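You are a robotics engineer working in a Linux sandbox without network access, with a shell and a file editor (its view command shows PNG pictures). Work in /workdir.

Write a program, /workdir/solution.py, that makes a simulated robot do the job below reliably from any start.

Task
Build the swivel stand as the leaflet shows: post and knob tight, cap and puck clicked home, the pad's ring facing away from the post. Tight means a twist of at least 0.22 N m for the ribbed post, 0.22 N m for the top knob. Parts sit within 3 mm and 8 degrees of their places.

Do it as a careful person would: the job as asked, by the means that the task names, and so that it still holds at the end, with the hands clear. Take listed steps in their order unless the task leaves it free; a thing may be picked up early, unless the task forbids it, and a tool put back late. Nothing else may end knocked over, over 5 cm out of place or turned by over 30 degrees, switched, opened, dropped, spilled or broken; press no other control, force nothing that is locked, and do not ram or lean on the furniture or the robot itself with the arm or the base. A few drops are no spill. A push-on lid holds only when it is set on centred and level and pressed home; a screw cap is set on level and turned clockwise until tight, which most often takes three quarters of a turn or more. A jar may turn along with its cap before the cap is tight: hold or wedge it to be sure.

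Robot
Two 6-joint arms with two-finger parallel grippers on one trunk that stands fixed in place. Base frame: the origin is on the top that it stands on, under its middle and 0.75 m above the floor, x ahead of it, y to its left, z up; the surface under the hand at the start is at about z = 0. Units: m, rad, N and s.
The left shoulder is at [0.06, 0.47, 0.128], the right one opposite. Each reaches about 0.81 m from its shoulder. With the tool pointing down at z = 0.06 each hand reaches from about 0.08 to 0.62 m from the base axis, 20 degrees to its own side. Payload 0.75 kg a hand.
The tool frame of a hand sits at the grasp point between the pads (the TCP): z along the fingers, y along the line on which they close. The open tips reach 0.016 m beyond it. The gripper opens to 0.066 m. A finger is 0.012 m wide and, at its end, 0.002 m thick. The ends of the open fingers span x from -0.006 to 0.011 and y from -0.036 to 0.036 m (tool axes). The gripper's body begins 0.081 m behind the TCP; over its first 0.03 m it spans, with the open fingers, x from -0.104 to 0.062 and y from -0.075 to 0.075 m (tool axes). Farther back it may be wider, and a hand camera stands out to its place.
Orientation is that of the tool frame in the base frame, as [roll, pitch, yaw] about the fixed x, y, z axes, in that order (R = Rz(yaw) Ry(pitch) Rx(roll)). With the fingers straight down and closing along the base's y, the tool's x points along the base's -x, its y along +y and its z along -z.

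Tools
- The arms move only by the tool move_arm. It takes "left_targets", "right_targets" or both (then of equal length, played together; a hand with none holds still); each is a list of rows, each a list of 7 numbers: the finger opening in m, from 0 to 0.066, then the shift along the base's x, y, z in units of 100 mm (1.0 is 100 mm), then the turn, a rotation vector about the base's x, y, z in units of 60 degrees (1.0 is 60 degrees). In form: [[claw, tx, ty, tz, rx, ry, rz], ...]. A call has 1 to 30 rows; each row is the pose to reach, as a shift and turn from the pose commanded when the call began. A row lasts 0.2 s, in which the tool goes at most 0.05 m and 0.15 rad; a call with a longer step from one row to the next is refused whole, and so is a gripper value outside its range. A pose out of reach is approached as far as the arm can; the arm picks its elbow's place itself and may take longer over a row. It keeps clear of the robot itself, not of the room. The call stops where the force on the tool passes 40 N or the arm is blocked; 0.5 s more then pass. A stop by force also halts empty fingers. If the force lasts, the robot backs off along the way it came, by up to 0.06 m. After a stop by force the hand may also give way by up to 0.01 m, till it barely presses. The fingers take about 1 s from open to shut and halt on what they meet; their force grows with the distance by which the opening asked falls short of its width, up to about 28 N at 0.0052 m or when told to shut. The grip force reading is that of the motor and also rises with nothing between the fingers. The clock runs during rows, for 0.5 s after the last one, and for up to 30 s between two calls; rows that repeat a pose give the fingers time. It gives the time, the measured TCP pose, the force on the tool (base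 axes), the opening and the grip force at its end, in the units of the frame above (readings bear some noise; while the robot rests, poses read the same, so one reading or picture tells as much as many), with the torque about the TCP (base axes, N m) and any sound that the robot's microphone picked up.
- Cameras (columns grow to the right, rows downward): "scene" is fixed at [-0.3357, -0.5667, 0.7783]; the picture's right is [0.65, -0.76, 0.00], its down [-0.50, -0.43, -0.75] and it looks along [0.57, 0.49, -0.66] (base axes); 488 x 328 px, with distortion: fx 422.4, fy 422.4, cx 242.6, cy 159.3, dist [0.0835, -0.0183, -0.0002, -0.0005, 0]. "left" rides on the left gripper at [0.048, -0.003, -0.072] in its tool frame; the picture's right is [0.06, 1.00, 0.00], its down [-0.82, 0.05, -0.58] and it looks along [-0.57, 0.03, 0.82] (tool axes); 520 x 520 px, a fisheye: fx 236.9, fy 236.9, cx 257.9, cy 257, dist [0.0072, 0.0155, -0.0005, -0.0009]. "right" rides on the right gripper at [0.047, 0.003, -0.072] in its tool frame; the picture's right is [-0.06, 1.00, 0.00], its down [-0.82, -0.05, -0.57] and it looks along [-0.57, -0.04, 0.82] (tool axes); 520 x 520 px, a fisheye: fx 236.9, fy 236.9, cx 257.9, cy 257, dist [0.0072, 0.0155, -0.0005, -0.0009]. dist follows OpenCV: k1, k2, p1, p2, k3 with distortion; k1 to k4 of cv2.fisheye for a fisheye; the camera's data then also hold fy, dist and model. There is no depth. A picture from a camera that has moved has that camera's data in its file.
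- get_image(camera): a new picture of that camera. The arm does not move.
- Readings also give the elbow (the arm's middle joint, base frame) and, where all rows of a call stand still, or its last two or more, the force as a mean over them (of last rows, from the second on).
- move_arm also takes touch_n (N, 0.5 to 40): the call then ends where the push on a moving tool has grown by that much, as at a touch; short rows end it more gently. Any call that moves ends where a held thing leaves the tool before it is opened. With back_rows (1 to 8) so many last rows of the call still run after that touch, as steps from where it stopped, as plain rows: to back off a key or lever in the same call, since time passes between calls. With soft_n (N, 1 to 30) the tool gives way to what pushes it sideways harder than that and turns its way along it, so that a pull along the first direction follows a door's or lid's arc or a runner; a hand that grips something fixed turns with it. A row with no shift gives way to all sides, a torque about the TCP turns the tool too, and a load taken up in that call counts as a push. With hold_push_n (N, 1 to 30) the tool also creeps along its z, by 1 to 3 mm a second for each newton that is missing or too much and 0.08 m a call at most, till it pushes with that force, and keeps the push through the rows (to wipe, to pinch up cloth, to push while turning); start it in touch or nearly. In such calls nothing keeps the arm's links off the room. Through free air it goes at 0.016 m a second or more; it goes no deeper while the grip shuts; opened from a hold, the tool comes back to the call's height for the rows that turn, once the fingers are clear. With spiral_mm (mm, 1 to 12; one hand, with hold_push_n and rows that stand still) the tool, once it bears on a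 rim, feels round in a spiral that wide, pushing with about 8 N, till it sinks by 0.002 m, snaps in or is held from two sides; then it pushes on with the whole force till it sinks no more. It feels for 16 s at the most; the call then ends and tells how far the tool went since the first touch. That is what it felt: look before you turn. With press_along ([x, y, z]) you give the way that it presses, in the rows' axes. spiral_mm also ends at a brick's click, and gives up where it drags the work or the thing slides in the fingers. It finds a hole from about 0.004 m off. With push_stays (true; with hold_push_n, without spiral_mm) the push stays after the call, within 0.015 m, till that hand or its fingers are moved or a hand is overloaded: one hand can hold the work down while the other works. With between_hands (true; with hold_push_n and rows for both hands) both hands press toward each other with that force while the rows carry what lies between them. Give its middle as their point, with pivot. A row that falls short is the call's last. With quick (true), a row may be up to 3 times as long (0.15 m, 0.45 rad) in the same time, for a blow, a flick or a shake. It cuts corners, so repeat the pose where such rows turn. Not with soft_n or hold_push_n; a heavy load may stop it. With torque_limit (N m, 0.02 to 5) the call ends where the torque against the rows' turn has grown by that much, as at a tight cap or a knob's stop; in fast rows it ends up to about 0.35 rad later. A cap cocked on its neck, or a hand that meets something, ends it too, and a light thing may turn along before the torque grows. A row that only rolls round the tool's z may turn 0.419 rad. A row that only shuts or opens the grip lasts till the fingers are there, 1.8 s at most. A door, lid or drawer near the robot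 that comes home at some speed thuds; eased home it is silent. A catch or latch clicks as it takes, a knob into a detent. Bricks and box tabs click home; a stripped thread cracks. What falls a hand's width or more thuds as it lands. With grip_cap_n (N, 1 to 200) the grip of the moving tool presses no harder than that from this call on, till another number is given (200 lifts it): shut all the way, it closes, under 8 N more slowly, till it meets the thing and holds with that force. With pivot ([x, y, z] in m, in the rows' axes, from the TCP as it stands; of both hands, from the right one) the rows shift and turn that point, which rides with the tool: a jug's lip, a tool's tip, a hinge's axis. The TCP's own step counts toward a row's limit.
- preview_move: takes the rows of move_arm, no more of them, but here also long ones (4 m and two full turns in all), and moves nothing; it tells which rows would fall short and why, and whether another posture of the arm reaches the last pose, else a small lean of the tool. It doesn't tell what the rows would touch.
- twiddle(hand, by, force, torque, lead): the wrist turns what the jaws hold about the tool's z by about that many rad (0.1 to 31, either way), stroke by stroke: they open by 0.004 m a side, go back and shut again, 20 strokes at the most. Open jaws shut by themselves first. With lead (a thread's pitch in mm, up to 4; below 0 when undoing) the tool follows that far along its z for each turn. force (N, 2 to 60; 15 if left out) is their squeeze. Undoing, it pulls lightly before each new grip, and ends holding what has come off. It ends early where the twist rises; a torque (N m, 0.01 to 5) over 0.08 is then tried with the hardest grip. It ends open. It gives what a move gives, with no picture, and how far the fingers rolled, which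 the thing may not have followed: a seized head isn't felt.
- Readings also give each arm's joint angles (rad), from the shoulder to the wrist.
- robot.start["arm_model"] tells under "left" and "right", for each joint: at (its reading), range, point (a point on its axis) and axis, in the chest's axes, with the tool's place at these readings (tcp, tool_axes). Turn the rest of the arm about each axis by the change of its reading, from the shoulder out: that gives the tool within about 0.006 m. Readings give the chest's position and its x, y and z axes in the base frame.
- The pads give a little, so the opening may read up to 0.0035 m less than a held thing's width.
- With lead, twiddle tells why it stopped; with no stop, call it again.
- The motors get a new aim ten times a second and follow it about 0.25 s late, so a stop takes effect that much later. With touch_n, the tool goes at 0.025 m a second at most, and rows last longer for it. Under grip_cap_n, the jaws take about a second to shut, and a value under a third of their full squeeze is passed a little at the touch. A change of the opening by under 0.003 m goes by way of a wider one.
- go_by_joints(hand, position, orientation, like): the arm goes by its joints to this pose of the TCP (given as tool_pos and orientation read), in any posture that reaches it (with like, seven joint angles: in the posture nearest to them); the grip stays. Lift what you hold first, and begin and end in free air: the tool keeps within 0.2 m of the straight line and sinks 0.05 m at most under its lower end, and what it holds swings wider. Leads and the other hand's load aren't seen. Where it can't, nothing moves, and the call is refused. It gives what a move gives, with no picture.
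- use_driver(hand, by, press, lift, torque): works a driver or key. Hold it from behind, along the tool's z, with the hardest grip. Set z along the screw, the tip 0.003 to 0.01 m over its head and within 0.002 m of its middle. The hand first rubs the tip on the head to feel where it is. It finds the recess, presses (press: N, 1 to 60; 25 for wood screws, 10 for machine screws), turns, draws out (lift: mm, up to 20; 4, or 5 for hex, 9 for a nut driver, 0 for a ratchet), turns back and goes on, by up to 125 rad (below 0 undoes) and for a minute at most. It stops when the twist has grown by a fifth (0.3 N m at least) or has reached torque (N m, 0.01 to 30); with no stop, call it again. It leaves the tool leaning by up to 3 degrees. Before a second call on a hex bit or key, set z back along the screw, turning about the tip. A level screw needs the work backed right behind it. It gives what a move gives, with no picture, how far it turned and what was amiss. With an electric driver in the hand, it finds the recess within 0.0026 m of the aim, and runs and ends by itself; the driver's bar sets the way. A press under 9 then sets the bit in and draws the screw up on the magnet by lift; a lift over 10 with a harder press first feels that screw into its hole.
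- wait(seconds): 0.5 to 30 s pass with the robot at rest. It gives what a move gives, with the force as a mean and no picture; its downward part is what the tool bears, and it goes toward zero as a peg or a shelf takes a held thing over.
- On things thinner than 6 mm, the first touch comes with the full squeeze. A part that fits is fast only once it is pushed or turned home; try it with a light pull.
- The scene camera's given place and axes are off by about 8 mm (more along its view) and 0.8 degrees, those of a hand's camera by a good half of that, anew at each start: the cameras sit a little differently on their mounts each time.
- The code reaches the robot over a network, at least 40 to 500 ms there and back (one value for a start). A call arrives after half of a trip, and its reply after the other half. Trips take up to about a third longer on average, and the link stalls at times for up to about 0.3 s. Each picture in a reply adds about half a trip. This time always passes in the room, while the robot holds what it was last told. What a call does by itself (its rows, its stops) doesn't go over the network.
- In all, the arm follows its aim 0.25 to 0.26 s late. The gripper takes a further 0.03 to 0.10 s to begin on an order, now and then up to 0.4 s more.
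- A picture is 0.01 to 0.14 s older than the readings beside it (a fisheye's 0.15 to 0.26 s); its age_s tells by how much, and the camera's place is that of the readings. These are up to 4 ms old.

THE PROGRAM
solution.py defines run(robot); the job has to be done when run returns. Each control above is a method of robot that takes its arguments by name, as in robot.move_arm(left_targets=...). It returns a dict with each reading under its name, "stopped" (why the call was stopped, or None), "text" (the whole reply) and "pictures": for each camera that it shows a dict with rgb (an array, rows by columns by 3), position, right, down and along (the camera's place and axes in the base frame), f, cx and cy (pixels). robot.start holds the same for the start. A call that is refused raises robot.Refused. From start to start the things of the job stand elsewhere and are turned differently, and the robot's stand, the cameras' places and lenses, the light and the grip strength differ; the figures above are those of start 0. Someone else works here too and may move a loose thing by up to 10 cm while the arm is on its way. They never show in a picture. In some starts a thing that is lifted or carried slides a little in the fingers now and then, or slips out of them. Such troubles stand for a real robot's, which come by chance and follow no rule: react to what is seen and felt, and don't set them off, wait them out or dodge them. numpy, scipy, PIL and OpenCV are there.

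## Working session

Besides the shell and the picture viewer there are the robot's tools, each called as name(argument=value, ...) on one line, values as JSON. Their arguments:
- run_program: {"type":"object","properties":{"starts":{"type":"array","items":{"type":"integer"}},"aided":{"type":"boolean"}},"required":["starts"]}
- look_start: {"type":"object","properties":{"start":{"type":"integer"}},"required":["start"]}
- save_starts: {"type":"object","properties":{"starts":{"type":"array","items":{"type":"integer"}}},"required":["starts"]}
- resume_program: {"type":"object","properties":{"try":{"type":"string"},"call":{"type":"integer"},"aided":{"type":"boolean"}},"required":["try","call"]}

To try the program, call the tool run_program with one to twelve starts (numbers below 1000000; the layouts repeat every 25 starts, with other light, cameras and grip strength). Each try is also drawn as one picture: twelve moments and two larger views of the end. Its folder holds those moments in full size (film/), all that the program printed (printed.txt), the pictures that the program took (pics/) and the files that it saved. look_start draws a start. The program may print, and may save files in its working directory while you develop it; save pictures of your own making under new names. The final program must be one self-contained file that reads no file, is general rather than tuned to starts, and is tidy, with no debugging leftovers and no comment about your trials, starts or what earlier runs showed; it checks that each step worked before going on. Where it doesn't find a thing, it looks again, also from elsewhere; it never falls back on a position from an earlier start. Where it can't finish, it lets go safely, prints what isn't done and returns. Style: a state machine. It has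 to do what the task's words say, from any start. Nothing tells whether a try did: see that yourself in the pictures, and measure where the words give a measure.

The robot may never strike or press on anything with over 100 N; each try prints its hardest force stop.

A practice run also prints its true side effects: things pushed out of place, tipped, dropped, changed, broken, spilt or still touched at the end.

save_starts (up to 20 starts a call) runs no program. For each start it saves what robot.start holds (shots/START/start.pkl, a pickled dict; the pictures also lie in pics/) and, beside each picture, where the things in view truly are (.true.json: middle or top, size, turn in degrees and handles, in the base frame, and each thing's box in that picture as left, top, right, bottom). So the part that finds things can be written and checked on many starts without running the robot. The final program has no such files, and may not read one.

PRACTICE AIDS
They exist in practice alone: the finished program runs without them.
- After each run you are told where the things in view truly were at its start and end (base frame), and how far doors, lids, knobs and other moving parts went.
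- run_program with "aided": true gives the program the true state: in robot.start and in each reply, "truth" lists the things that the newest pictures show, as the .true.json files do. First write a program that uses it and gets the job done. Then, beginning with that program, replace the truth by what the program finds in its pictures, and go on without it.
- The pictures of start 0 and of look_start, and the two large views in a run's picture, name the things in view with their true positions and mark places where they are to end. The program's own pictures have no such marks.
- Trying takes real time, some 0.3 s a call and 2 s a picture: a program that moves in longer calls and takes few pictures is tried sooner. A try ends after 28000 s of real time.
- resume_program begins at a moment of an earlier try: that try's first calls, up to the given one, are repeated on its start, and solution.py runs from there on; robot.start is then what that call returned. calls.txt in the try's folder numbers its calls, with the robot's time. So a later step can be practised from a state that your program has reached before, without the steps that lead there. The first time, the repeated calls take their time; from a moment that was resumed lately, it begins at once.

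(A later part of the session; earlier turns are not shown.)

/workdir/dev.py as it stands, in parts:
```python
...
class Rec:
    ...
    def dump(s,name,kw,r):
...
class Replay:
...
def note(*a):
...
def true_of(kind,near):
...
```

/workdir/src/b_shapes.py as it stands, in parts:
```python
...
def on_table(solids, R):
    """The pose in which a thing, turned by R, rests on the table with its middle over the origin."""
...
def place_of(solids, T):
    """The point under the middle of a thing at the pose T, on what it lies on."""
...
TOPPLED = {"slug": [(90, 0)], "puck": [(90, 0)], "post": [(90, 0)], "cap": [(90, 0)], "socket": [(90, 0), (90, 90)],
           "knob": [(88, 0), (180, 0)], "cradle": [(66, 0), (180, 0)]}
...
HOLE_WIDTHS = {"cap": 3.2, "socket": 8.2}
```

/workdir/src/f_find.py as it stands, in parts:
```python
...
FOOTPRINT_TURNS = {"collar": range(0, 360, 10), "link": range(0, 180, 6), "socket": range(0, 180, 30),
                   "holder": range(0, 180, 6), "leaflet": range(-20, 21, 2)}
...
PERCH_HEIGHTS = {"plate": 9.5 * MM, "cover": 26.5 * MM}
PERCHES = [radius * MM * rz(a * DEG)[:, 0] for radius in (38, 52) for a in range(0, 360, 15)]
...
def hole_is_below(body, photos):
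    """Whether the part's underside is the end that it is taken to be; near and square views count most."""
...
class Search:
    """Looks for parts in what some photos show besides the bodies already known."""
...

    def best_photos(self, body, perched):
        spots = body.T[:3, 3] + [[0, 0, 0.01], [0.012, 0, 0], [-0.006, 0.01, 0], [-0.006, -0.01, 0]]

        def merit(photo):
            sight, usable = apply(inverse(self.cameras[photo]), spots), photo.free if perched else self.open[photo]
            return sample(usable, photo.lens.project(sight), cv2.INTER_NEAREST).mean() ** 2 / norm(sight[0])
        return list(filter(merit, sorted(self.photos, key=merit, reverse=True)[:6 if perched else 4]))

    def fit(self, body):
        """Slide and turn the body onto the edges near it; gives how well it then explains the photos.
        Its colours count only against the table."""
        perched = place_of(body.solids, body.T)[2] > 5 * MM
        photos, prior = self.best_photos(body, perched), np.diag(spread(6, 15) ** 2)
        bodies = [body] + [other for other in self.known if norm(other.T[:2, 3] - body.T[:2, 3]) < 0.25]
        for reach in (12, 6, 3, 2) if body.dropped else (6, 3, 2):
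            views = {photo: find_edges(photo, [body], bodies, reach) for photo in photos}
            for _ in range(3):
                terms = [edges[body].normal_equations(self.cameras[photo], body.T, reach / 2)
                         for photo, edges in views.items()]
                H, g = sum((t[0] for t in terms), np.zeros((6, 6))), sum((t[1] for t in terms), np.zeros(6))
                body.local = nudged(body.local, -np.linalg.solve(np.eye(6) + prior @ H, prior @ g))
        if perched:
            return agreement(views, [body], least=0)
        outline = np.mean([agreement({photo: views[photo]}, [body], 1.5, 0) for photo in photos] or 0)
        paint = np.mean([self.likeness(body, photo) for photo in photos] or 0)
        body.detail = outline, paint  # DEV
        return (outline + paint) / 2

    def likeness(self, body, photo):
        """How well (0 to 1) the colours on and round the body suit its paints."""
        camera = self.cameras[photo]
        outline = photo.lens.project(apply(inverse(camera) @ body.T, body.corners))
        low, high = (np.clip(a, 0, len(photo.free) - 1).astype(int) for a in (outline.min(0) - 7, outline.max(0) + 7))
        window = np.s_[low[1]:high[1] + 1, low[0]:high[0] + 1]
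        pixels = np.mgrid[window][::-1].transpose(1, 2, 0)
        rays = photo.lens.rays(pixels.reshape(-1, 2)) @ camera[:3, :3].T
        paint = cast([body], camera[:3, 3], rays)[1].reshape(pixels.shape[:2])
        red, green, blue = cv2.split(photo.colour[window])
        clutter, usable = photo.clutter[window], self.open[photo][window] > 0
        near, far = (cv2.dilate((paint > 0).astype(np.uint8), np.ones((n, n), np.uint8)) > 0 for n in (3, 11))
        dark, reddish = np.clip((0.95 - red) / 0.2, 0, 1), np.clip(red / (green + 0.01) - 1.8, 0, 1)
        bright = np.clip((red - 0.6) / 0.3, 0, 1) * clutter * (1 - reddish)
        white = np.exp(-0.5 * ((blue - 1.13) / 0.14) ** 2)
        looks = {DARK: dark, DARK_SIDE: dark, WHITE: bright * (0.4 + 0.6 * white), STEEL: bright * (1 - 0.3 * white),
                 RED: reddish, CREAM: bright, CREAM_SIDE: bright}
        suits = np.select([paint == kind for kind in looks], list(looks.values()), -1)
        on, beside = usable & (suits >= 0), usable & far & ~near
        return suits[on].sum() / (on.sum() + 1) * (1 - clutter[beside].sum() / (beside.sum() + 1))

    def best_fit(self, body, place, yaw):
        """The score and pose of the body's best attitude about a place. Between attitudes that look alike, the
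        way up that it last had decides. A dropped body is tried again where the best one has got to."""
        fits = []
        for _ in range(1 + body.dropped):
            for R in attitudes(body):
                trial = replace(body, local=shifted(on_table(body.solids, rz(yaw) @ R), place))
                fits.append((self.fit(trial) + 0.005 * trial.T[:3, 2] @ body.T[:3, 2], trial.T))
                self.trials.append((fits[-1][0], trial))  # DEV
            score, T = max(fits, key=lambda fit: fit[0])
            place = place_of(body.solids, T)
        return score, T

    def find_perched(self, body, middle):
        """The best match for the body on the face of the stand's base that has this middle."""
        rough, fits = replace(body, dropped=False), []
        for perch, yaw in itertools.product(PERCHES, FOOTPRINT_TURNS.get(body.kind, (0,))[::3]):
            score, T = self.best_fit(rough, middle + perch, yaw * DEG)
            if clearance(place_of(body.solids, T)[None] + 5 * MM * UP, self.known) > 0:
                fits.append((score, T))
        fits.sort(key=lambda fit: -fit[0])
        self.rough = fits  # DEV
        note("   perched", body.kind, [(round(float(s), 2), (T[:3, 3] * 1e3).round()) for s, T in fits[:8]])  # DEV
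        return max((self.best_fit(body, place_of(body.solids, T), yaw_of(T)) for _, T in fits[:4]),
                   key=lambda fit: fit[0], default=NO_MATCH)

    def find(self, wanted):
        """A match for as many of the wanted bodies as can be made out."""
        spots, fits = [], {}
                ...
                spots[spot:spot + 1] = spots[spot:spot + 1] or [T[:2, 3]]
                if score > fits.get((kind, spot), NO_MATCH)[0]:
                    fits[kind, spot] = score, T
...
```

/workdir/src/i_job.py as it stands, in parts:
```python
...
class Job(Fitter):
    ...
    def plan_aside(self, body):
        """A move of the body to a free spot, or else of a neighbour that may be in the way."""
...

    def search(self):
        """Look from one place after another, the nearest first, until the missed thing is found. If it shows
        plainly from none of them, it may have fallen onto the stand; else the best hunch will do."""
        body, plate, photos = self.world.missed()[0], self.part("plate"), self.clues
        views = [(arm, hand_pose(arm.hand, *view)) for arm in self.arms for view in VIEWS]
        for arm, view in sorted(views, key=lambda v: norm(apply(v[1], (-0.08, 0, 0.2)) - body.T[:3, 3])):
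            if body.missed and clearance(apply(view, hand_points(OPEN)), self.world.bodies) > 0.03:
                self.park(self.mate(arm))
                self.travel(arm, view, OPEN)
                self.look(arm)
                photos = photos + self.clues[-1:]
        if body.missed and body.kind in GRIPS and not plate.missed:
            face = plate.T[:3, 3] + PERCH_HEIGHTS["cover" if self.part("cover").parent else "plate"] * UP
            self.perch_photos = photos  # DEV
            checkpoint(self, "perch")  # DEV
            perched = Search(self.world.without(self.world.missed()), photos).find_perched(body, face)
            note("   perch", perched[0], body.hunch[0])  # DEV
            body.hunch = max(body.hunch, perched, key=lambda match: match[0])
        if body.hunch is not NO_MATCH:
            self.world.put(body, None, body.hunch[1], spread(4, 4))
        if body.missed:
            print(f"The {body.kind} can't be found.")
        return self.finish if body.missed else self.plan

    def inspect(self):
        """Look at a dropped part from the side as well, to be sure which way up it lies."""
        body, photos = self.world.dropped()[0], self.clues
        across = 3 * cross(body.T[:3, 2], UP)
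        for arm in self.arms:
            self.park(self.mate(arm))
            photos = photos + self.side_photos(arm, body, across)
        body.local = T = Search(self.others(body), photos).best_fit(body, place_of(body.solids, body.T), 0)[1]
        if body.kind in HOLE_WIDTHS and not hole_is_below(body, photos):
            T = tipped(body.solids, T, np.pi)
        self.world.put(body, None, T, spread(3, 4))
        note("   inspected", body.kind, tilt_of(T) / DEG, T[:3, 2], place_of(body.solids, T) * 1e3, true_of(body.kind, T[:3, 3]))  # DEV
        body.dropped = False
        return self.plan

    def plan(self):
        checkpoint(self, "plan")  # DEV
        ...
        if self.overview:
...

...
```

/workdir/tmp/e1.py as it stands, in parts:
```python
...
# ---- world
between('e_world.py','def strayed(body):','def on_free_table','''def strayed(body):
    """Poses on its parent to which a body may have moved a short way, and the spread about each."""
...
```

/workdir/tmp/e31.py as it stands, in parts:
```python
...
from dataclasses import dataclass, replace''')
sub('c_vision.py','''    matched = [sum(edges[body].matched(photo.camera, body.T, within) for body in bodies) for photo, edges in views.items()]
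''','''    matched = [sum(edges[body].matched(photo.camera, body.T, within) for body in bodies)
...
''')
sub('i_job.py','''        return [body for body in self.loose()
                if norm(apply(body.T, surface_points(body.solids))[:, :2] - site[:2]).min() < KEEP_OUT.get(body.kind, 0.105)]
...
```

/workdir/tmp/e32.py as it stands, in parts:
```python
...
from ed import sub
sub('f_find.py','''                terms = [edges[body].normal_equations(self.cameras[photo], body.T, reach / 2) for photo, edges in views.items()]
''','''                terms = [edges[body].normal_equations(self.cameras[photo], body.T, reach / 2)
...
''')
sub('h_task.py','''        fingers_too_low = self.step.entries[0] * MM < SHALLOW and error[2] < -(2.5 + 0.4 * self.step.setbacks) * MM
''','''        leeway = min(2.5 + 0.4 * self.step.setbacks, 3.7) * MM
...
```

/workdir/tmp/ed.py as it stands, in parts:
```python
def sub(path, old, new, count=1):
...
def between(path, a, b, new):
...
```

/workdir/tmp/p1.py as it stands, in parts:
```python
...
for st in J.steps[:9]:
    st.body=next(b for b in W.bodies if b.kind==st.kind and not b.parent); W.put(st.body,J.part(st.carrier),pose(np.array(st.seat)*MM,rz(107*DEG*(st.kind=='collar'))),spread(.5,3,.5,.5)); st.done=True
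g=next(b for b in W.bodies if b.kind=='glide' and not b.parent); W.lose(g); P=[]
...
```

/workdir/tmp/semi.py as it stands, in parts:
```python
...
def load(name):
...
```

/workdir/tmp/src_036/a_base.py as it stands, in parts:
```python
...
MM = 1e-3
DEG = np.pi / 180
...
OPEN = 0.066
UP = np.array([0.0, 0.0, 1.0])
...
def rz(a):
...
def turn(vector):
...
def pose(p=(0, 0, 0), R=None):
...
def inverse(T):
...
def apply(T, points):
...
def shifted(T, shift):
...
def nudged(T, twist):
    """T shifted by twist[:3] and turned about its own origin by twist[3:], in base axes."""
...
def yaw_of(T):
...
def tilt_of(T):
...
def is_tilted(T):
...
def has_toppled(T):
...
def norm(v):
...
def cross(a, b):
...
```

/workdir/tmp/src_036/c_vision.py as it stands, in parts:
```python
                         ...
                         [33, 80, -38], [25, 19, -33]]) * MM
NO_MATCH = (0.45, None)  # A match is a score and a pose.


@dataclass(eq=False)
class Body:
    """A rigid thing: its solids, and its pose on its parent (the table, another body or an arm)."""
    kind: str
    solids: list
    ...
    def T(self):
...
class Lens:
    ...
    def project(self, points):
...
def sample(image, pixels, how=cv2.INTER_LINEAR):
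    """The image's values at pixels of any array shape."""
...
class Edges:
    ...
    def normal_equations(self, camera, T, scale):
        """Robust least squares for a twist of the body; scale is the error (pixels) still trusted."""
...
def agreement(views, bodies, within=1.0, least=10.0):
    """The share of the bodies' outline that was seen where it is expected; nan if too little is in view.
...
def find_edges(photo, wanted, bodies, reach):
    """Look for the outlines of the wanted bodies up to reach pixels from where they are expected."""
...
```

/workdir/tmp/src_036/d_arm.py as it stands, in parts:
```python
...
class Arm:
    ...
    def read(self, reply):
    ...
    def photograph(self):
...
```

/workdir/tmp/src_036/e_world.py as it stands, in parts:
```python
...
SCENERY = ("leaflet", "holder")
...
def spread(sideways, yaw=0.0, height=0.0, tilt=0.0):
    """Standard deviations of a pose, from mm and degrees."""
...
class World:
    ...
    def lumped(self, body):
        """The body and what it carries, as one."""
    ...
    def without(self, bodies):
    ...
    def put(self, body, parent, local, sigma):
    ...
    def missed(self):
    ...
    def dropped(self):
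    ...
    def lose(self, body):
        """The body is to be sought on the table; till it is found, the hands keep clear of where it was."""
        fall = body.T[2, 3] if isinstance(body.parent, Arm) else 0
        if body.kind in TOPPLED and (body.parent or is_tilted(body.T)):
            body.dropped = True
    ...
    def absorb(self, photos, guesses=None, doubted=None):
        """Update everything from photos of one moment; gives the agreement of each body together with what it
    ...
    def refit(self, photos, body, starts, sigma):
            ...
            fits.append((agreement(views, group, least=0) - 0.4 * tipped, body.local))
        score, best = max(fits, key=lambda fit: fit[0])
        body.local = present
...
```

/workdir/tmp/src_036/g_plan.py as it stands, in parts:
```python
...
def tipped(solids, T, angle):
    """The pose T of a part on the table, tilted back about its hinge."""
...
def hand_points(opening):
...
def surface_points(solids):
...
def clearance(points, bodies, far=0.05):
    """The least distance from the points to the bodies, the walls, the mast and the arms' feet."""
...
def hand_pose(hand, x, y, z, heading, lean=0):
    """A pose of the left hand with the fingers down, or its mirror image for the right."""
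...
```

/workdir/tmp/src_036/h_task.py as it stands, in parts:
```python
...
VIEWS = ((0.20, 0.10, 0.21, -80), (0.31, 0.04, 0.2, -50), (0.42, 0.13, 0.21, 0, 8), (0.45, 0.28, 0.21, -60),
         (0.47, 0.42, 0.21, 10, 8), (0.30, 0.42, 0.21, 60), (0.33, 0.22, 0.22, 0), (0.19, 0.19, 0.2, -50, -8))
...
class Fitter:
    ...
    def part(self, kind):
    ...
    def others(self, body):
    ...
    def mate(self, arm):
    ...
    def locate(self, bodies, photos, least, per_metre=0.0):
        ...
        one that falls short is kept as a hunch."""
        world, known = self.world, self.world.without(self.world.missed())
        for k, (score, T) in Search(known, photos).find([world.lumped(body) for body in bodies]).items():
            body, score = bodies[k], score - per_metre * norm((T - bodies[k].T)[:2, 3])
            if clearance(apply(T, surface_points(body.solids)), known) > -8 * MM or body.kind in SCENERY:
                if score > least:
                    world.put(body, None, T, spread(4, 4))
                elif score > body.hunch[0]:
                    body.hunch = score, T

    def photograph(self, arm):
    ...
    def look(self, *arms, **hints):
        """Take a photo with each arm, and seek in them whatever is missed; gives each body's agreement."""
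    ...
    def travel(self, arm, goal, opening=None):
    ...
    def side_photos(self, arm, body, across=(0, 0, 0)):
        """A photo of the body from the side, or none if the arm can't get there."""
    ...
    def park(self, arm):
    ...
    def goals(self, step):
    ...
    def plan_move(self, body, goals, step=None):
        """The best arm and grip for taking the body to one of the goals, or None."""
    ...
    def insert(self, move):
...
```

View /workdir/tmp/a.png

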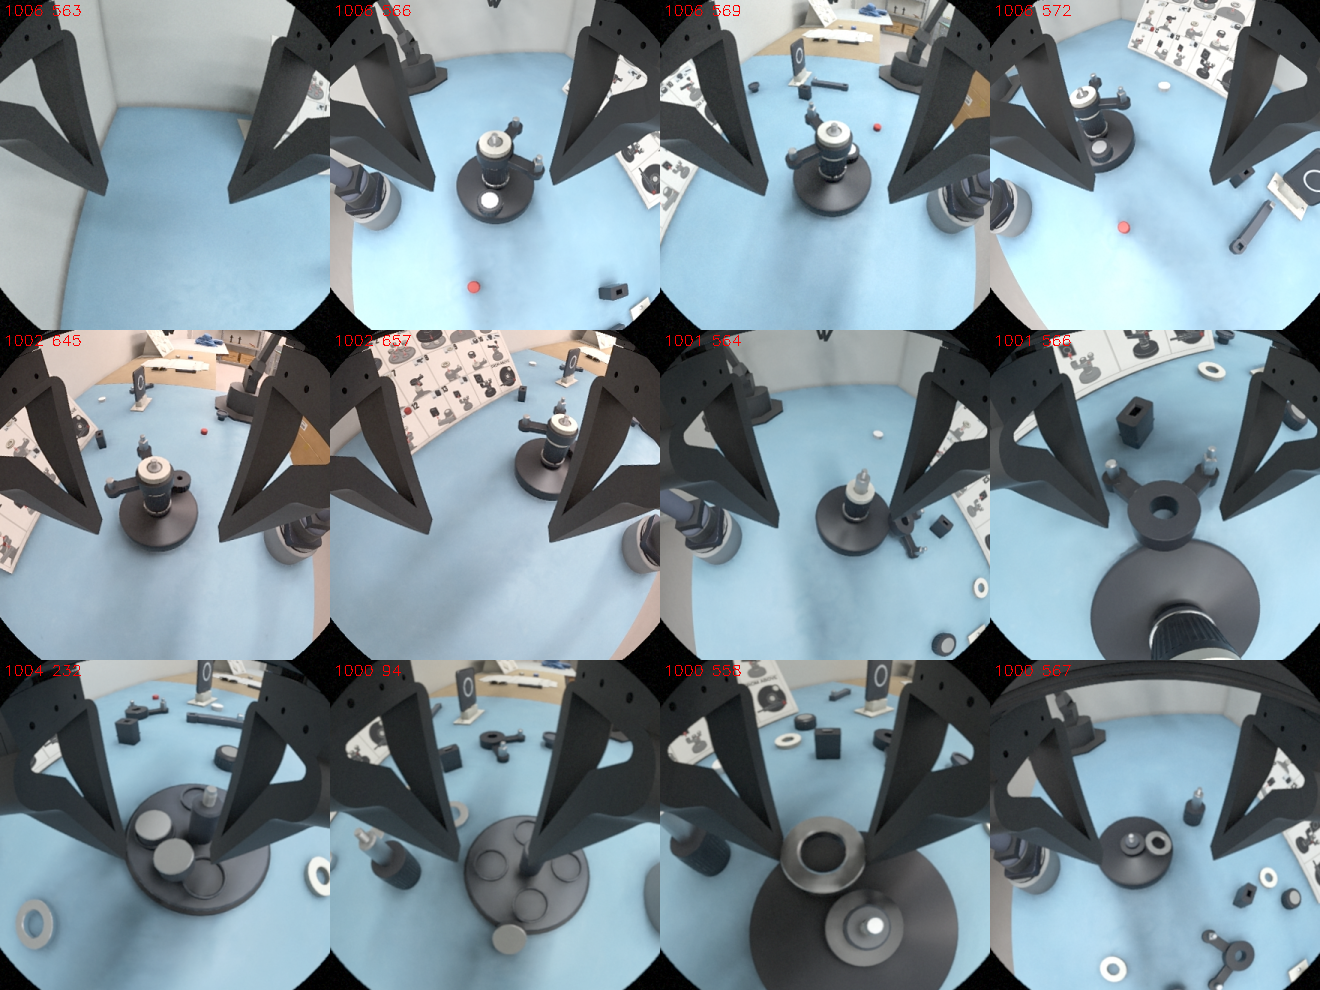

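```bash
cd /workdir; export OPENBLAS_NUM_THREADS=1; python - <<'E'
import sys; sys.path.insert(0,'tmp')
from ed import sub,between
between('f_find.py','    def best_photos(self, body, perched):','    def likeness(','''    def best_photos(self, body, perched):
        spots = body.T[:3, 3] + [[0, 0, 0.01], [0.012, 0, 0], [-0.006, 0.01, 0], [-0.006, -0.01, 0]]

        def merit(photo):
            sight, usable = apply(inverse(self.cameras[photo]), spots), photo.free if perched else self.open[photo]
            return sample(usable, photo.lens.project(sight), cv2.INTER_NEAREST).mean() ** 2 / norm(sight[0])
        return list(filter(merit, sorted(self.photos, key=merit, reverse=True)[:6 if perched else 4]))

    def snap(self, body, photos, freedom):
        """Move the body onto the edges near it; gives the edges found in each photo."""
        bodies = [body] + [other for other in self.known if norm(other.T[:2, 3] - body.T[:2, 3]) < 0.25]
        prior = np.diag(freedom ** 2)
        for reach in (12, 6, 3, 2) if body.dropped else (6, 3, 2):
            views = {photo: find_edges(photo, [body], bodies, reach) for photo in photos}
            for _ in range(3):
                terms = [edges[body].normal_equations(self.cameras[photo], body.T, reach / 2)
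                         for photo, edges in views.items()]
                H, g = sum((t[0] for t in terms), np.zeros((6, 6))), sum((t[1] for t in terms), np.zeros(6))
                body.local = nudged(body.local, -np.linalg.solve(np.eye(6) + prior @ H, prior @ g))
        return views

    def fit(self, body):
        """Slide and turn the body onto its edges; gives how well it then explains the photos. Its colours
        count only against the table."""
        perched = place_of(body.solids, body.T)[2] > 5 * MM
        photos = self.best_photos(body, perched)
        views = self.snap(body, photos, spread(6, 15))
        if perched:
            return agreement(views, [body], least=0)
        outline = np.mean([agreement({photo: views[photo]}, [body], 1.5, 0) for photo in photos] or 0)
        paint = np.mean([self.likeness(body, photo) for photo in photos] or 0)
        body.detail = outline, paint  # DEV
        return (outline + paint) / 2

''')
between('f_find.py','    def find_perched(','    def find(self','''    def fit_lean(self, body, T):
        """The agreement and pose of the body near T; it may lean on something if that fits clearly better."""
        photos, place, fits = self.best_photos(replace(body, local=T), True), place_of(body.solids, T), []
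        leans = [turn(18 * DEG * rz(a * DEG)[:, 0]) @ T[:3, :3] for a in range(0, 360, 45)]
        for start in [T] + [shifted(on_table(body.solids, R), place) for R in leans]:
            trial = replace(body, local=start)
            views = self.snap(trial, photos, spread(6, 15) if start is T else spread(6, 15, 4, 10))
            fits.append((agreement(views, [trial], least=0), trial.T))
        best = max(fits, key=score_of)
        note("      lean", [(round(float(s), 2), round(tilt_of(P) / DEG)) for s, P in fits])  # DEV
        return best if 1 - best[0] < 0.75 * (1 - fits[0][0]) else fits[0]

    def has_room(self, body, T):
        """Whether no known body is in the place already."""
        return clearance(place_of(body.solids, T)[None] + 5 * MM * UP, self.known) > 1.5 * MM

    def find_perched(self, body, middle):
        """The best match for the body on the face of the stand's base that has this middle."""
        upright, yaws = replace(body, dropped=False), FOOTPRINT_TURNS.get(body.kind, (0,))[::3]
        rough = [self.best_fit(upright, middle + perch, yaw * DEG) for perch in PERCHES for yaw in yaws]
        likely = [T for _, T in sorted(rough, key=score_of, reverse=True) if self.has_room(body, T)][:4]
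        fits = [self.fit_lean(body, self.best_fit(body, place_of(body.solids, T), yaw_of(T))[1]) for T in likely]
        return max((fit for fit in fits if self.has_room(body, fit[1])), key=score_of, default=NO_MATCH)

''')
sub('f_find.py','score, T = max(fits, key=lambda fit: fit[0])','score, T = max(fits, key=score_of)')
sub('e_world.py','score, best = max(fits, key=lambda fit: fit[0])','score, best = max(fits, key=score_of)')
sub('i_job.py','key=lambda match: match[0])','key=score_of)')
sub('f_find.py','if score > fits.get((kind, spot), NO_MATCH)[0]:','if score > fits.get((kind, spot), NO_MATCH)[0] and self.has_room(sought, T):')
sub('c_vision.py','''NO_MATCH = (0.45, None)  # A match is a score and a pose.

''','''NO_MATCH = (0.45, None)  # A match is a score and a pose.


def score_of(match):
    return match[0]

''')
E
cat > tmp/p3.py <<'E'
"perch finder on recorded drops: start ck last"
import sys; sys.path.insert(0,'/workdir')
import dev
from dev import *
class Perch(Job): pass
dev.Perch=Perch
def case(d,n,m):
    f=f'tmp/case_{d}_{n}.pkl'
    if os.path.exists(f): return pickle.load(open(f,'rb'))
    J=pickle.load(open(f'runs/{d}/ck_{n}.pkl','rb')); R=Replay('runs/'+d,n); b=J.move.body; P=list(J.clues); W=J.world
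    if not b.missed: W.lose(b)
    for a in J.arms: a.robot=R
    for k,name,kw,r in R.L[n+1:m+1]:
        if name!='get_image': J.arms['right' in str(kw.keys())+str(kw.get('hand'))].read(r); continue
        R.n=k-1; P.append(J.photograph(J.arms[kw['camera']=='right'])); W.absorb(P[-1:])
        for o in W.missed(): o.missed=o is b
    for a in J.arms: a.robot=None
    pickle.dump((J,b,P),open(f,'wb')); return J,b,P
if __name__=='__main__':
  for c in sys.argv[1:]:
    d,n,m=c.split(':'); J,b,P=case('040_start'+d,int(n),int(m)); W=J.world; p=J.part('plate'); b.dropped=True
    S=Search(W.without(W.missed()),P); t=time.time(); s,T=S.find_perched(b,p.T[:3,3]+PERCH_HEIGHTS['cover' if J.part('cover').parent else 'plate']*UP)
    print(c,b.kind,len(P),round(s,2),T is not None and (place_of(b.solids,T)-p.T[:3,3])*1e3,T is not None and round(tilt_of(T)/DEG),f'{time.time()-t:.0f}s',flush=True)
E
python tmp/p3.py 1000:192:237 1004:178:221 1000:564:608 1001:562:600 1003:393:438 > tmp/d1.txt 2>&1 & python tmp/p3.py 1002:640:688 1006:564:611 1001:465:506 1000:507:550 1000:388:404 > tmp/d2.txt 2>&1; wait; cat tmp/d1.txt tmp/d2.txt | grep -v refit | sed 's/[][(),]//g' | cut -c1-150
```

```text
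       lean 0.54 0 0.54 7 0.55 7 0.56 7 0.53 6 0.54 4 0.53 5 0.53 3 0.53 4
       lean 0.35 0 0.43 10 0.5 11 0.5 11 0.52 12 0.5 12 0.52 11 0.61 0 0.59 5
       lean 0.44 0 0.77 5 0.73 16 0.81 4 0.73 12 0.83 3 0.8 1 0.81 2 0.8 2
       lean 0.34 0 0.43 10 0.48 11 0.52 12 0.51 12 0.49 11 0.52 12 0.53 4 0.43 10
1000:192:237 slug 18 0.54 36.91  9.95  9.5  0 6s
       lean 0.51 0 0.62 9 0.6 9 0.6 9 0.6 10 0.6 9 0.6 10 0.61 9 0.64 9
       lean 0.5 0 0.62 9 0.58 9 0.6 10 0.67 9 0.59 10 0.6 10 0.61 10 0.64 9
       lean 0.47 0 0.72 18 0.65 17 0.86 11 0.85 7 0.84 9 0.81 2 0.89 3 0.62 20
       lean 0.4 0 0.61 20 0.54 18 0.86 7 0.57 19 0.87 1 0.86 2 0.87 6 0.56 17
1004:178:221 slug 18 0.67  4.63 34.93  8.97 9 6s
       lean 0.35 0 0.7 17 0.69 17 0.69 17 0.7 17 0.71 17 0.7 17 0.71 16 0.7 17
       lean 0.36 0 0.69 17 0.7 17 0.71 17 0.69 17 0.69 17 0.69 17 0.69 17 0.7 17
       lean 0.18 0 0.2 21 0.23 27 0.22 24 0.22 20 0.21 15 0.19 6 0.2 14 0.2 17
       lean 0.23 0 0.22 14 0.24 22 0.24 11 0.19 14 0.21 4 0.25 7 0.26 10 0.21 4
1000:564:608 trim 18 0.71 39.07 -9.85 26.54 17 4s
       lean 0.36 0 0.0 28 0.74 35 0.12 26 0.39 17 0.5 18 0.46 18 0.48 20 0.52 33
       lean 0.33 0 0.0 18 0.0 18 0.0 18 0.3 33 0.32 29 0.32 33 0.12 17 0.0 18
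       lean 0.2 0 0.3 19 0.0 18 0.0 19 0.12 17 0.0 18 0.0 18 0.31 17 0.0 19
       lean 0.21 0 0.34 15 0.35 18 0.41 24 0.24 23 0.38 29 0.39 2 0.56 18 0.67 26
1001:562:600 collar 18 0.67 -24.56  21.55  29.13 26 60s
       lean 0.7 0 0.41 14 0.39 13 0.34 16 0.36 17 0.44 19 0.4 19 0.39 17 0.33 16
       lean 0.69 0 0.41 14 0.38 13 0.33 16 0.37 17 0.42 19 0.42 18 0.38 17 0.3 16
       lean 0.35 0 0.34 23 0.33 22 0.31 19 0.29 19 0.31 19 0.52 8 0.4 12 0.34 15
       lean 0.36 90 0.35 107 0.38 107 0.42 97 0.39 89 0.3 68 0.31 66 0.31 80 0.45 94
1003:393:438 post 18 0.7 -21.83  38.1   26.5  0 11s
       lean 0.32 180 0.21 160 0.25 155 0.28 160 0.33 161 0.35 150 0.38 150 0.26 160 0.22 151
       lean 0.43 88 0.49 93 0.47 93 0.28 71 0.21 70 0.24 71 0.3 71 0.41 89 0.55 94
       lean 0.28 88 0.23 68 0.18 62 0.2 62 0.28 73 0.2 94 0.24 101 0.27 98 0.19 79
       lean 0.83 180 0.81 179 0.55 170 0.59 176 0.41 167 0.65 177 0.77 180 0.81 179 0.8 179
1002:640:688 knob 23 0.83 -24.35 -52.69  26.5  180 10s
       lean 0.47 180 0.55 165 0.44 156 0.37 158 0.49 157 0.49 180 0.47 165 0.47 155 0.44 156
       lean 0.47 180 0.48 160 0.45 159 0.43 157 0.43 168 0.43 170 0.5 162 0.49 162 0.44 158
       lean 0.83 0 0.82 1 0.83 1 0.81 0 0.72 2 0.54 24 0.58 17 0.83 1 0.82 1
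       lean 0.82 0 0.81 1 0.83 1 0.82 0 0.73 3 0.53 25 0.55 23 0.82 1 0.82 1
1006:564:611 knob 22 0.83 -17.52 -40.45  26.5  0 11s
       lean 0.9 0 0.88 1 0.89 1 0.89 1 0.9 1 0.89 1 0.89 1 0.9 1 0.89 1
       lean 0.9 0 0.88 1 0.89 1 0.9 1 0.89 1 0.9 1 0.9 1 0.9 1 0.9 1
       lean 0.25 0 0.28 27 0.3 21 0.29 21 0.27 19 0.29 21 0.25 32 0.28 26 0.27 29
       lean 0.21 0 0.2 27 0.2 15 0.22 9 0.22 1 0.21 5 0.22 6 0.23 9 0.18 26
1001:465:506 glide 18 0.9 -39.96 -19.51  26.5  0 4s
       lean 0.7 0 0.72 0 0.72 0 0.71 1 0.72 0 0.72 0 0.72 0 0.71 0 0.71 0
       lean 0.28 0 0.27 11 0.27 17 0.26 25 0.24 22 0.25 16 0.26 15 0.26 6 0.26 8
       lean 0.29 0 0.25 11 0.25 17 0.25 16 0.28 15 0.27 14 0.25 12 0.26 9 0.27 5
       lean 0.24 0 0.2 18 0.19 24 0.18 16 0.19 3 0.17 9 0.16 11 0.2 8 0.2 19
1000:507:550 trim 18 0.7  39.84 -13.28  26.5  0 4s
       lean 0.34 0 0.39 12 0.25 25 0.32 4 0.34 12 0.35 2 0.29 26 0.34 11 0.32 15
       lean 0.33 0 0.31 12 0.27 15 0.34 2 0.29 21 0.25 14 0.31 2 0.24 12 0.24 11
       lean 0.28 0 0.28 11 0.19 13 0.28 15 0.27 28 0.27 17 0.21 18 0.29 22 0.22 21
       lean 0.29 90 0.39 88 0.2 97 0.22 105 0.31 97 0.27 90 0.26 79 0.23 77 0.29 90
1000:388:404 slug 9 0.34 38.    9.36  9.5  0 6s
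```

```bash
cd /workdir; export OPENBLAS_NUM_THREADS=1; python - <<'E'
import sys; sys.path.insert(0,'tmp')
from ed import sub,between
between('f_find.py','    def fit_lean(','    def find(self','''    def gap(self, body, T):
        return clearance(apply(T, surface_points(body.solids)), self.known)

    def has_room(self, body, T):
        """Whether the body can be at T without lying in a known one."""
        foot = place_of(body.solids, T) + 5 * MM * UP
        return body.kind in SCENERY or self.gap(body, T) > -8 * MM and clearance(foot[None], self.known) > 1.5 * MM

    def fit_lean(self, body, match):
        """A better match for an upright body that leans on something beside it, else the given one."""
        T = match[1]
        if has_toppled(T) or self.gap(body, T) > 5 * MM:
            return match
        trial, place, fits = replace(body, local=T), place_of(body.solids, T), []
        photos = self.best_photos(trial, True)
        level = agreement(self.snap(trial, photos, spread(6, 15)), [trial], least=0)
        for heading in np.arange(0, 360, 45) * DEG:
            trial.local = shifted(on_table(body.solids, turn(18 * DEG * rz(heading)[:, 0]) @ T[:3, :3]), place)
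            score = agreement(self.snap(trial, photos, spread(6, 15, 4, 10)), [trial], least=0)
            note("      lean", level, score, tilt_of(trial.T) / DEG, self.has_room(body, trial.T))  # DEV
            if score > level + 0.12 and is_tilted(trial.T) and self.has_room(body, trial.T):
                fits.append((score, trial.T))
        return max(fits, key=score_of, default=match)

    def find_perched(self, body, middle):
        """The best match for the body on the face of the stand's base that has this middle."""
        rough = [self.best_fit(replace(body, dropped=False), middle + perch, 0) for perch in PERCHES]
        places = [place_of(body.solids, T) for _, T in sorted(rough, key=score_of) if self.has_room(body, T)]
        fits = [self.fit_lean(body, self.best_fit(body, place, 0)) for place in places[-8:]]
        return max((fit for fit in fits if self.has_room(body, fit[1])), key=score_of, default=NO_MATCH)

''')
sub('h_task.py','''        world, known = self.world, self.world.without(self.world.missed())
        for k, (score, T) in Search(known, photos).find([world.lumped(body) for body in bodies]).items():
            body, score = bodies[k], score - per_metre * norm((T - bodies[k].T)[:2, 3])
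            if clearance(apply(T, surface_points(body.solids)), known) > -8 * MM or body.kind in SCENERY:
                if score > least:
                    world.put(body, None, T, spread(4, 4))
                elif score > body.hunch[0]:
                    body.hunch = score, T
''','''        world, known = self.world, self.world.without(self.world.missed())
        for k, (score, T) in Search(known, photos).find([world.lumped(body) for body in bodies]).items():
            body, score = bodies[k], score - per_metre * norm((T - bodies[k].T)[:2, 3])
            if score > least:
                world.put(body, None, T, spread(4, 4))
            elif score > score_of(body.hunch):
                body.hunch = score, T
''')
sub('e_world.py','if body.kind in TOPPLED and (body.parent or is_tilted(body.T)):','if body.kind != "plate" and (body.parent or is_tilted(body.T)):')
between('i_job.py','    def search(self):','    def plan(self):','''    def search(self):
        """Look from one place after another, the nearest first, until the missed thing is found. If it shows
        plainly from none of them, it may have fallen onto the stand; the best hunch will then do."""
        world, photos = self.world, self.clues
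        body, plate = world.missed()[0], self.part("plate")
        views = [(arm, hand_pose(arm.hand, *view)) for arm in self.arms for view in VIEWS]
        for arm, view in sorted(views, key=lambda v: norm(apply(v[1], (-0.08, 0, 0.2)) - body.T[:3, 3])):
            if body.missed and clearance(apply(view, hand_points(OPEN)), world.bodies) > 0.03:
                self.park(self.mate(arm))
                self.travel(arm, view, OPEN)
                self.look(arm)
                photos = photos + self.clues[-1:]
        if body.missed and body.dropped and not plate.missed:
            face = plate.T[:3, 3] + PERCH_HEIGHTS["cover" if self.part("cover").parent else "plate"] * UP
            perched = Search(world.without(world.missed()), photos).find_perched(body, face)
            note("   perch", perched[0], body.hunch[0])  # DEV
            body.hunch, self.clues = max(body.hunch, perched, key=score_of), photos
        if body.hunch is not NO_MATCH:
            world.put(body, None, body.hunch[1], spread(4, 4))
        if body.missed:
            print(f"The {body.kind} can't be found.")
        return self.finish if body.missed else self.plan

    def inspect(self):
        """Look at a dropped part from the side as well, to be sure how it lies."""
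        body, photos = self.world.dropped()[0], self.clues
        across = 3 * cross(body.T[:3, 2], UP)
        for arm in self.arms:
            self.park(self.mate(arm))
            photos = photos + self.side_photos(arm, body, across)
        search, place = Search(self.others(body), photos), place_of(body.solids, body.T)
        body.local = T = search.fit_lean(body, search.best_fit(body, place, yaw_of(body.T)))[1]
        if body.kind in HOLE_WIDTHS and not hole_is_below(body, photos):
            T = tipped(body.solids, T, np.pi)
        self.world.put(body, None, T, spread(3, 4))
        note("   inspected", body.kind, tilt_of(T) / DEG, T[:3, 2], place_of(body.solids, T) * 1e3, true_of(body.kind, T[:3, 3]))  # DEV
        body.dropped = False
        return self.plan

''')
E
cat > tmp/p4.py <<'E'
import sys; sys.path.insert(0,'/workdir/tmp')
from p3 import *
for c in sys.argv[1:]:
    d,n,m=c.split(':'); J,b,P=case('040_start'+d,int(n),int(m)); W=J.world; p=J.part('plate'); b.dropped=True
    S=Search(W.without(W.missed()),P); F=S.find([b])
    for k in range(len(P)-2): Search(S.known,P[k:k+3]).find([b])
    if F:
        s,T=S.fit_lean(b,S.best_fit(b,place_of(b.solids,F[0][1]),yaw_of(F[0][1]))); print(c,b.kind,len(P),round(s,2),(place_of(b.solids,T)-p.T[:3,3])*1e3,round(tilt_of(T)/DEG)); W.put(b,None,T,spread(1)); print('grip',bool(J.plan_move(b,J.goals(J.step),J.step)),bool(J.plan_aside(b)))
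E
(python tmp/p3.py 1000:192:237 1004:178:221 1000:564:608 1001:562:600 1003:393:438 1002:640:688 1006:564:611 1000:388:404 1003:269:277 | grep -v "refit\|lean" > tmp/d1.txt) 2>&1 & python tmp/p4.py 1001:562:600 1000:388:404 1000:95:103 1002:640:688 1006:564:611 2>&1 | grep -v refit | sed 's/[][(),]//g;s/  */ /g' | tr '\n' ';' | sed "s/search//g;s/'knob'//g;s/'collar'//g"; wait; echo; cat tmp/d1.txt
```

```text
   0.0;   0.7;   0.58;   0.54;   0.0;   0.52;   0.56;   0.67;   0.6;   0.56;   0.0;   0.5;   0.54;   0.65;   0.59;   0.57;   0.46;  'slug' 0.0;  'slug' 0.51;  'slug' 0.64;  'slug' 0.69;  'slug' 0.65;  'slug' 0.5;  'slug' 0.53;  'slug' 0.54;  'slug' 0.0;  'slug' 0.49;  'slug' 0.0;  'slug' 0.0;  'slug' 0.0;   0.0;   0.0;  ;   0.0;  ;  ;   0.0;   0.0;   0.76;   0.0;  ;   0.0;   0.0;   0.0;   0.0;   0.0;  ;  ;  ;   0.0;   0.0;   0.0;   0.0;   0.0;   0.0;   0.0;   0.0;   0.0;  ;  ;  ;  ;  ;   0.0;   0.0;   0.0;   0.0;   0.0;   0.0;   0.0;   0.0;   0.0;   0.0;
1000:192:237 slug 18 0.73 [  9.51 -36.63  -6.51] 16 11s
1004:178:221 slug 18 0.68 [-18.74  31.95  -6.8 ] 15 10s
1000:564:608 trim 18 0.71 [39.07 -9.84 26.01] 17 5s
1001:562:600 collar 18 0.2 [ 44.35 -24.89  26.5 ] 0 17s
1003:393:438 post 18 0.71 [-21.84  38.08  26.5 ] 0 19s
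1002:640:688 knob 23 0.81 [-24.35 -52.67  26.5 ] 180 14s
1006:564:611 knob 22 0.84 [-17.54 -40.46  26.5 ] 0 19s
1000:388:404 slug 9 0.37 [-28.79  15.82   9.5 ] 0 13s
1003:269:277 post 6 0.37 [ 14.29 -48.03  26.5 ] 90 17s
```

```bash
cd /workdir && ls && ls src tmp | head -150 && cmp solution.py tmp/final_036.py && echo same && wc -l src/*.py solution.py
```

```text
__pycache__
build.py
dev.py
explib.py
geo.py
kin.py
pics
runs
shots
solution.py
src
start0
tmp
src:
a_base.py
b_shapes.py
c_vision.py
d_arm.py
e_world.py
f_find.py
g_plan.py
h_task.py
i_job.py

tmp:
a.png
ag.py
b.png
ba.py
ba2.py
built.py
c.py
c_vision_old.py
case_040_start1000_192.pkl
case_040_start1000_388.pkl
case_040_start1000_507.pkl
case_040_start1000_564.pkl
case_040_start1000_95.pkl
case_040_start1001_465.pkl
case_040_start1001_562.pkl
case_040_start1002_640.pkl
case_040_start1003_269.pkl
case_040_start1003_393.pkl
case_040_start1004_178.pkl
case_040_start1006_564.pkl
coll.py
d1.txt
d2.txt
dbg1.py
dbg2.py
disp.py
ds.py
e1.py
e10.py
e11.py
e12.py
e13.py
e14.py
e15.py
e16.py
e17.py
e18.py
e19.py
e2.py
e20.py
e3.py
e31.py
e32.py
e4.py
e5.py
e6.py
e7.py
e8.py
e9.py
ed.py
endv.py
ev.py
f.py
f1.py
f2.py
f3.py
final_034.py
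final_036.py
fing.py
fit2.py
h.py
j.py
jq.py
k.py
km.py
lab
lay.py
lf.py
lint.py
m1.txt
m2.txt
m3.py
m4.py
m5.py
m_a.txt
m_b.txt
mc.py
mc_157.pkl
mem.log
mk.py
mock.py
mock2.py
mounts.pkl
n.sh
near.py
o.py
p1.py
p170.txt
p171.txt
p173.txt
p174.txt
p176.txt
p177.txt
p179.txt
p180.txt
p189.txt
p2.py
p3.py
p4.py
perch189.pkl
pf.py
pics.py
pk.py
q.py
r1.py
rp.pkl
rp.py
rv.py
s1.py
s10.py
s11.py
s12.py
s13.py
s166.txt
s178.txt
s2.py
s3.py
s4.py
s5.py
s6.py
s7.py
s8.py
s9.py
see.py
semi
semi.py
semi2.py
seq.py
sheet.py
sl.py
slide.py
slugv.py
sol_dev.py
sol_drop.py
sol_perch.py
src_021
src_022
src_023
same
   170 src/a_base.py
   167 src/b_shapes.py
   303 src/c_vision.py
   246 src/d_arm.py
   250 src/e_world.py
   240 src/f_find.py
   255 src/g_plan.py
   421 src/h_task.py
   315 src/i_job.py
  2276 solution.py
  4643 total
```

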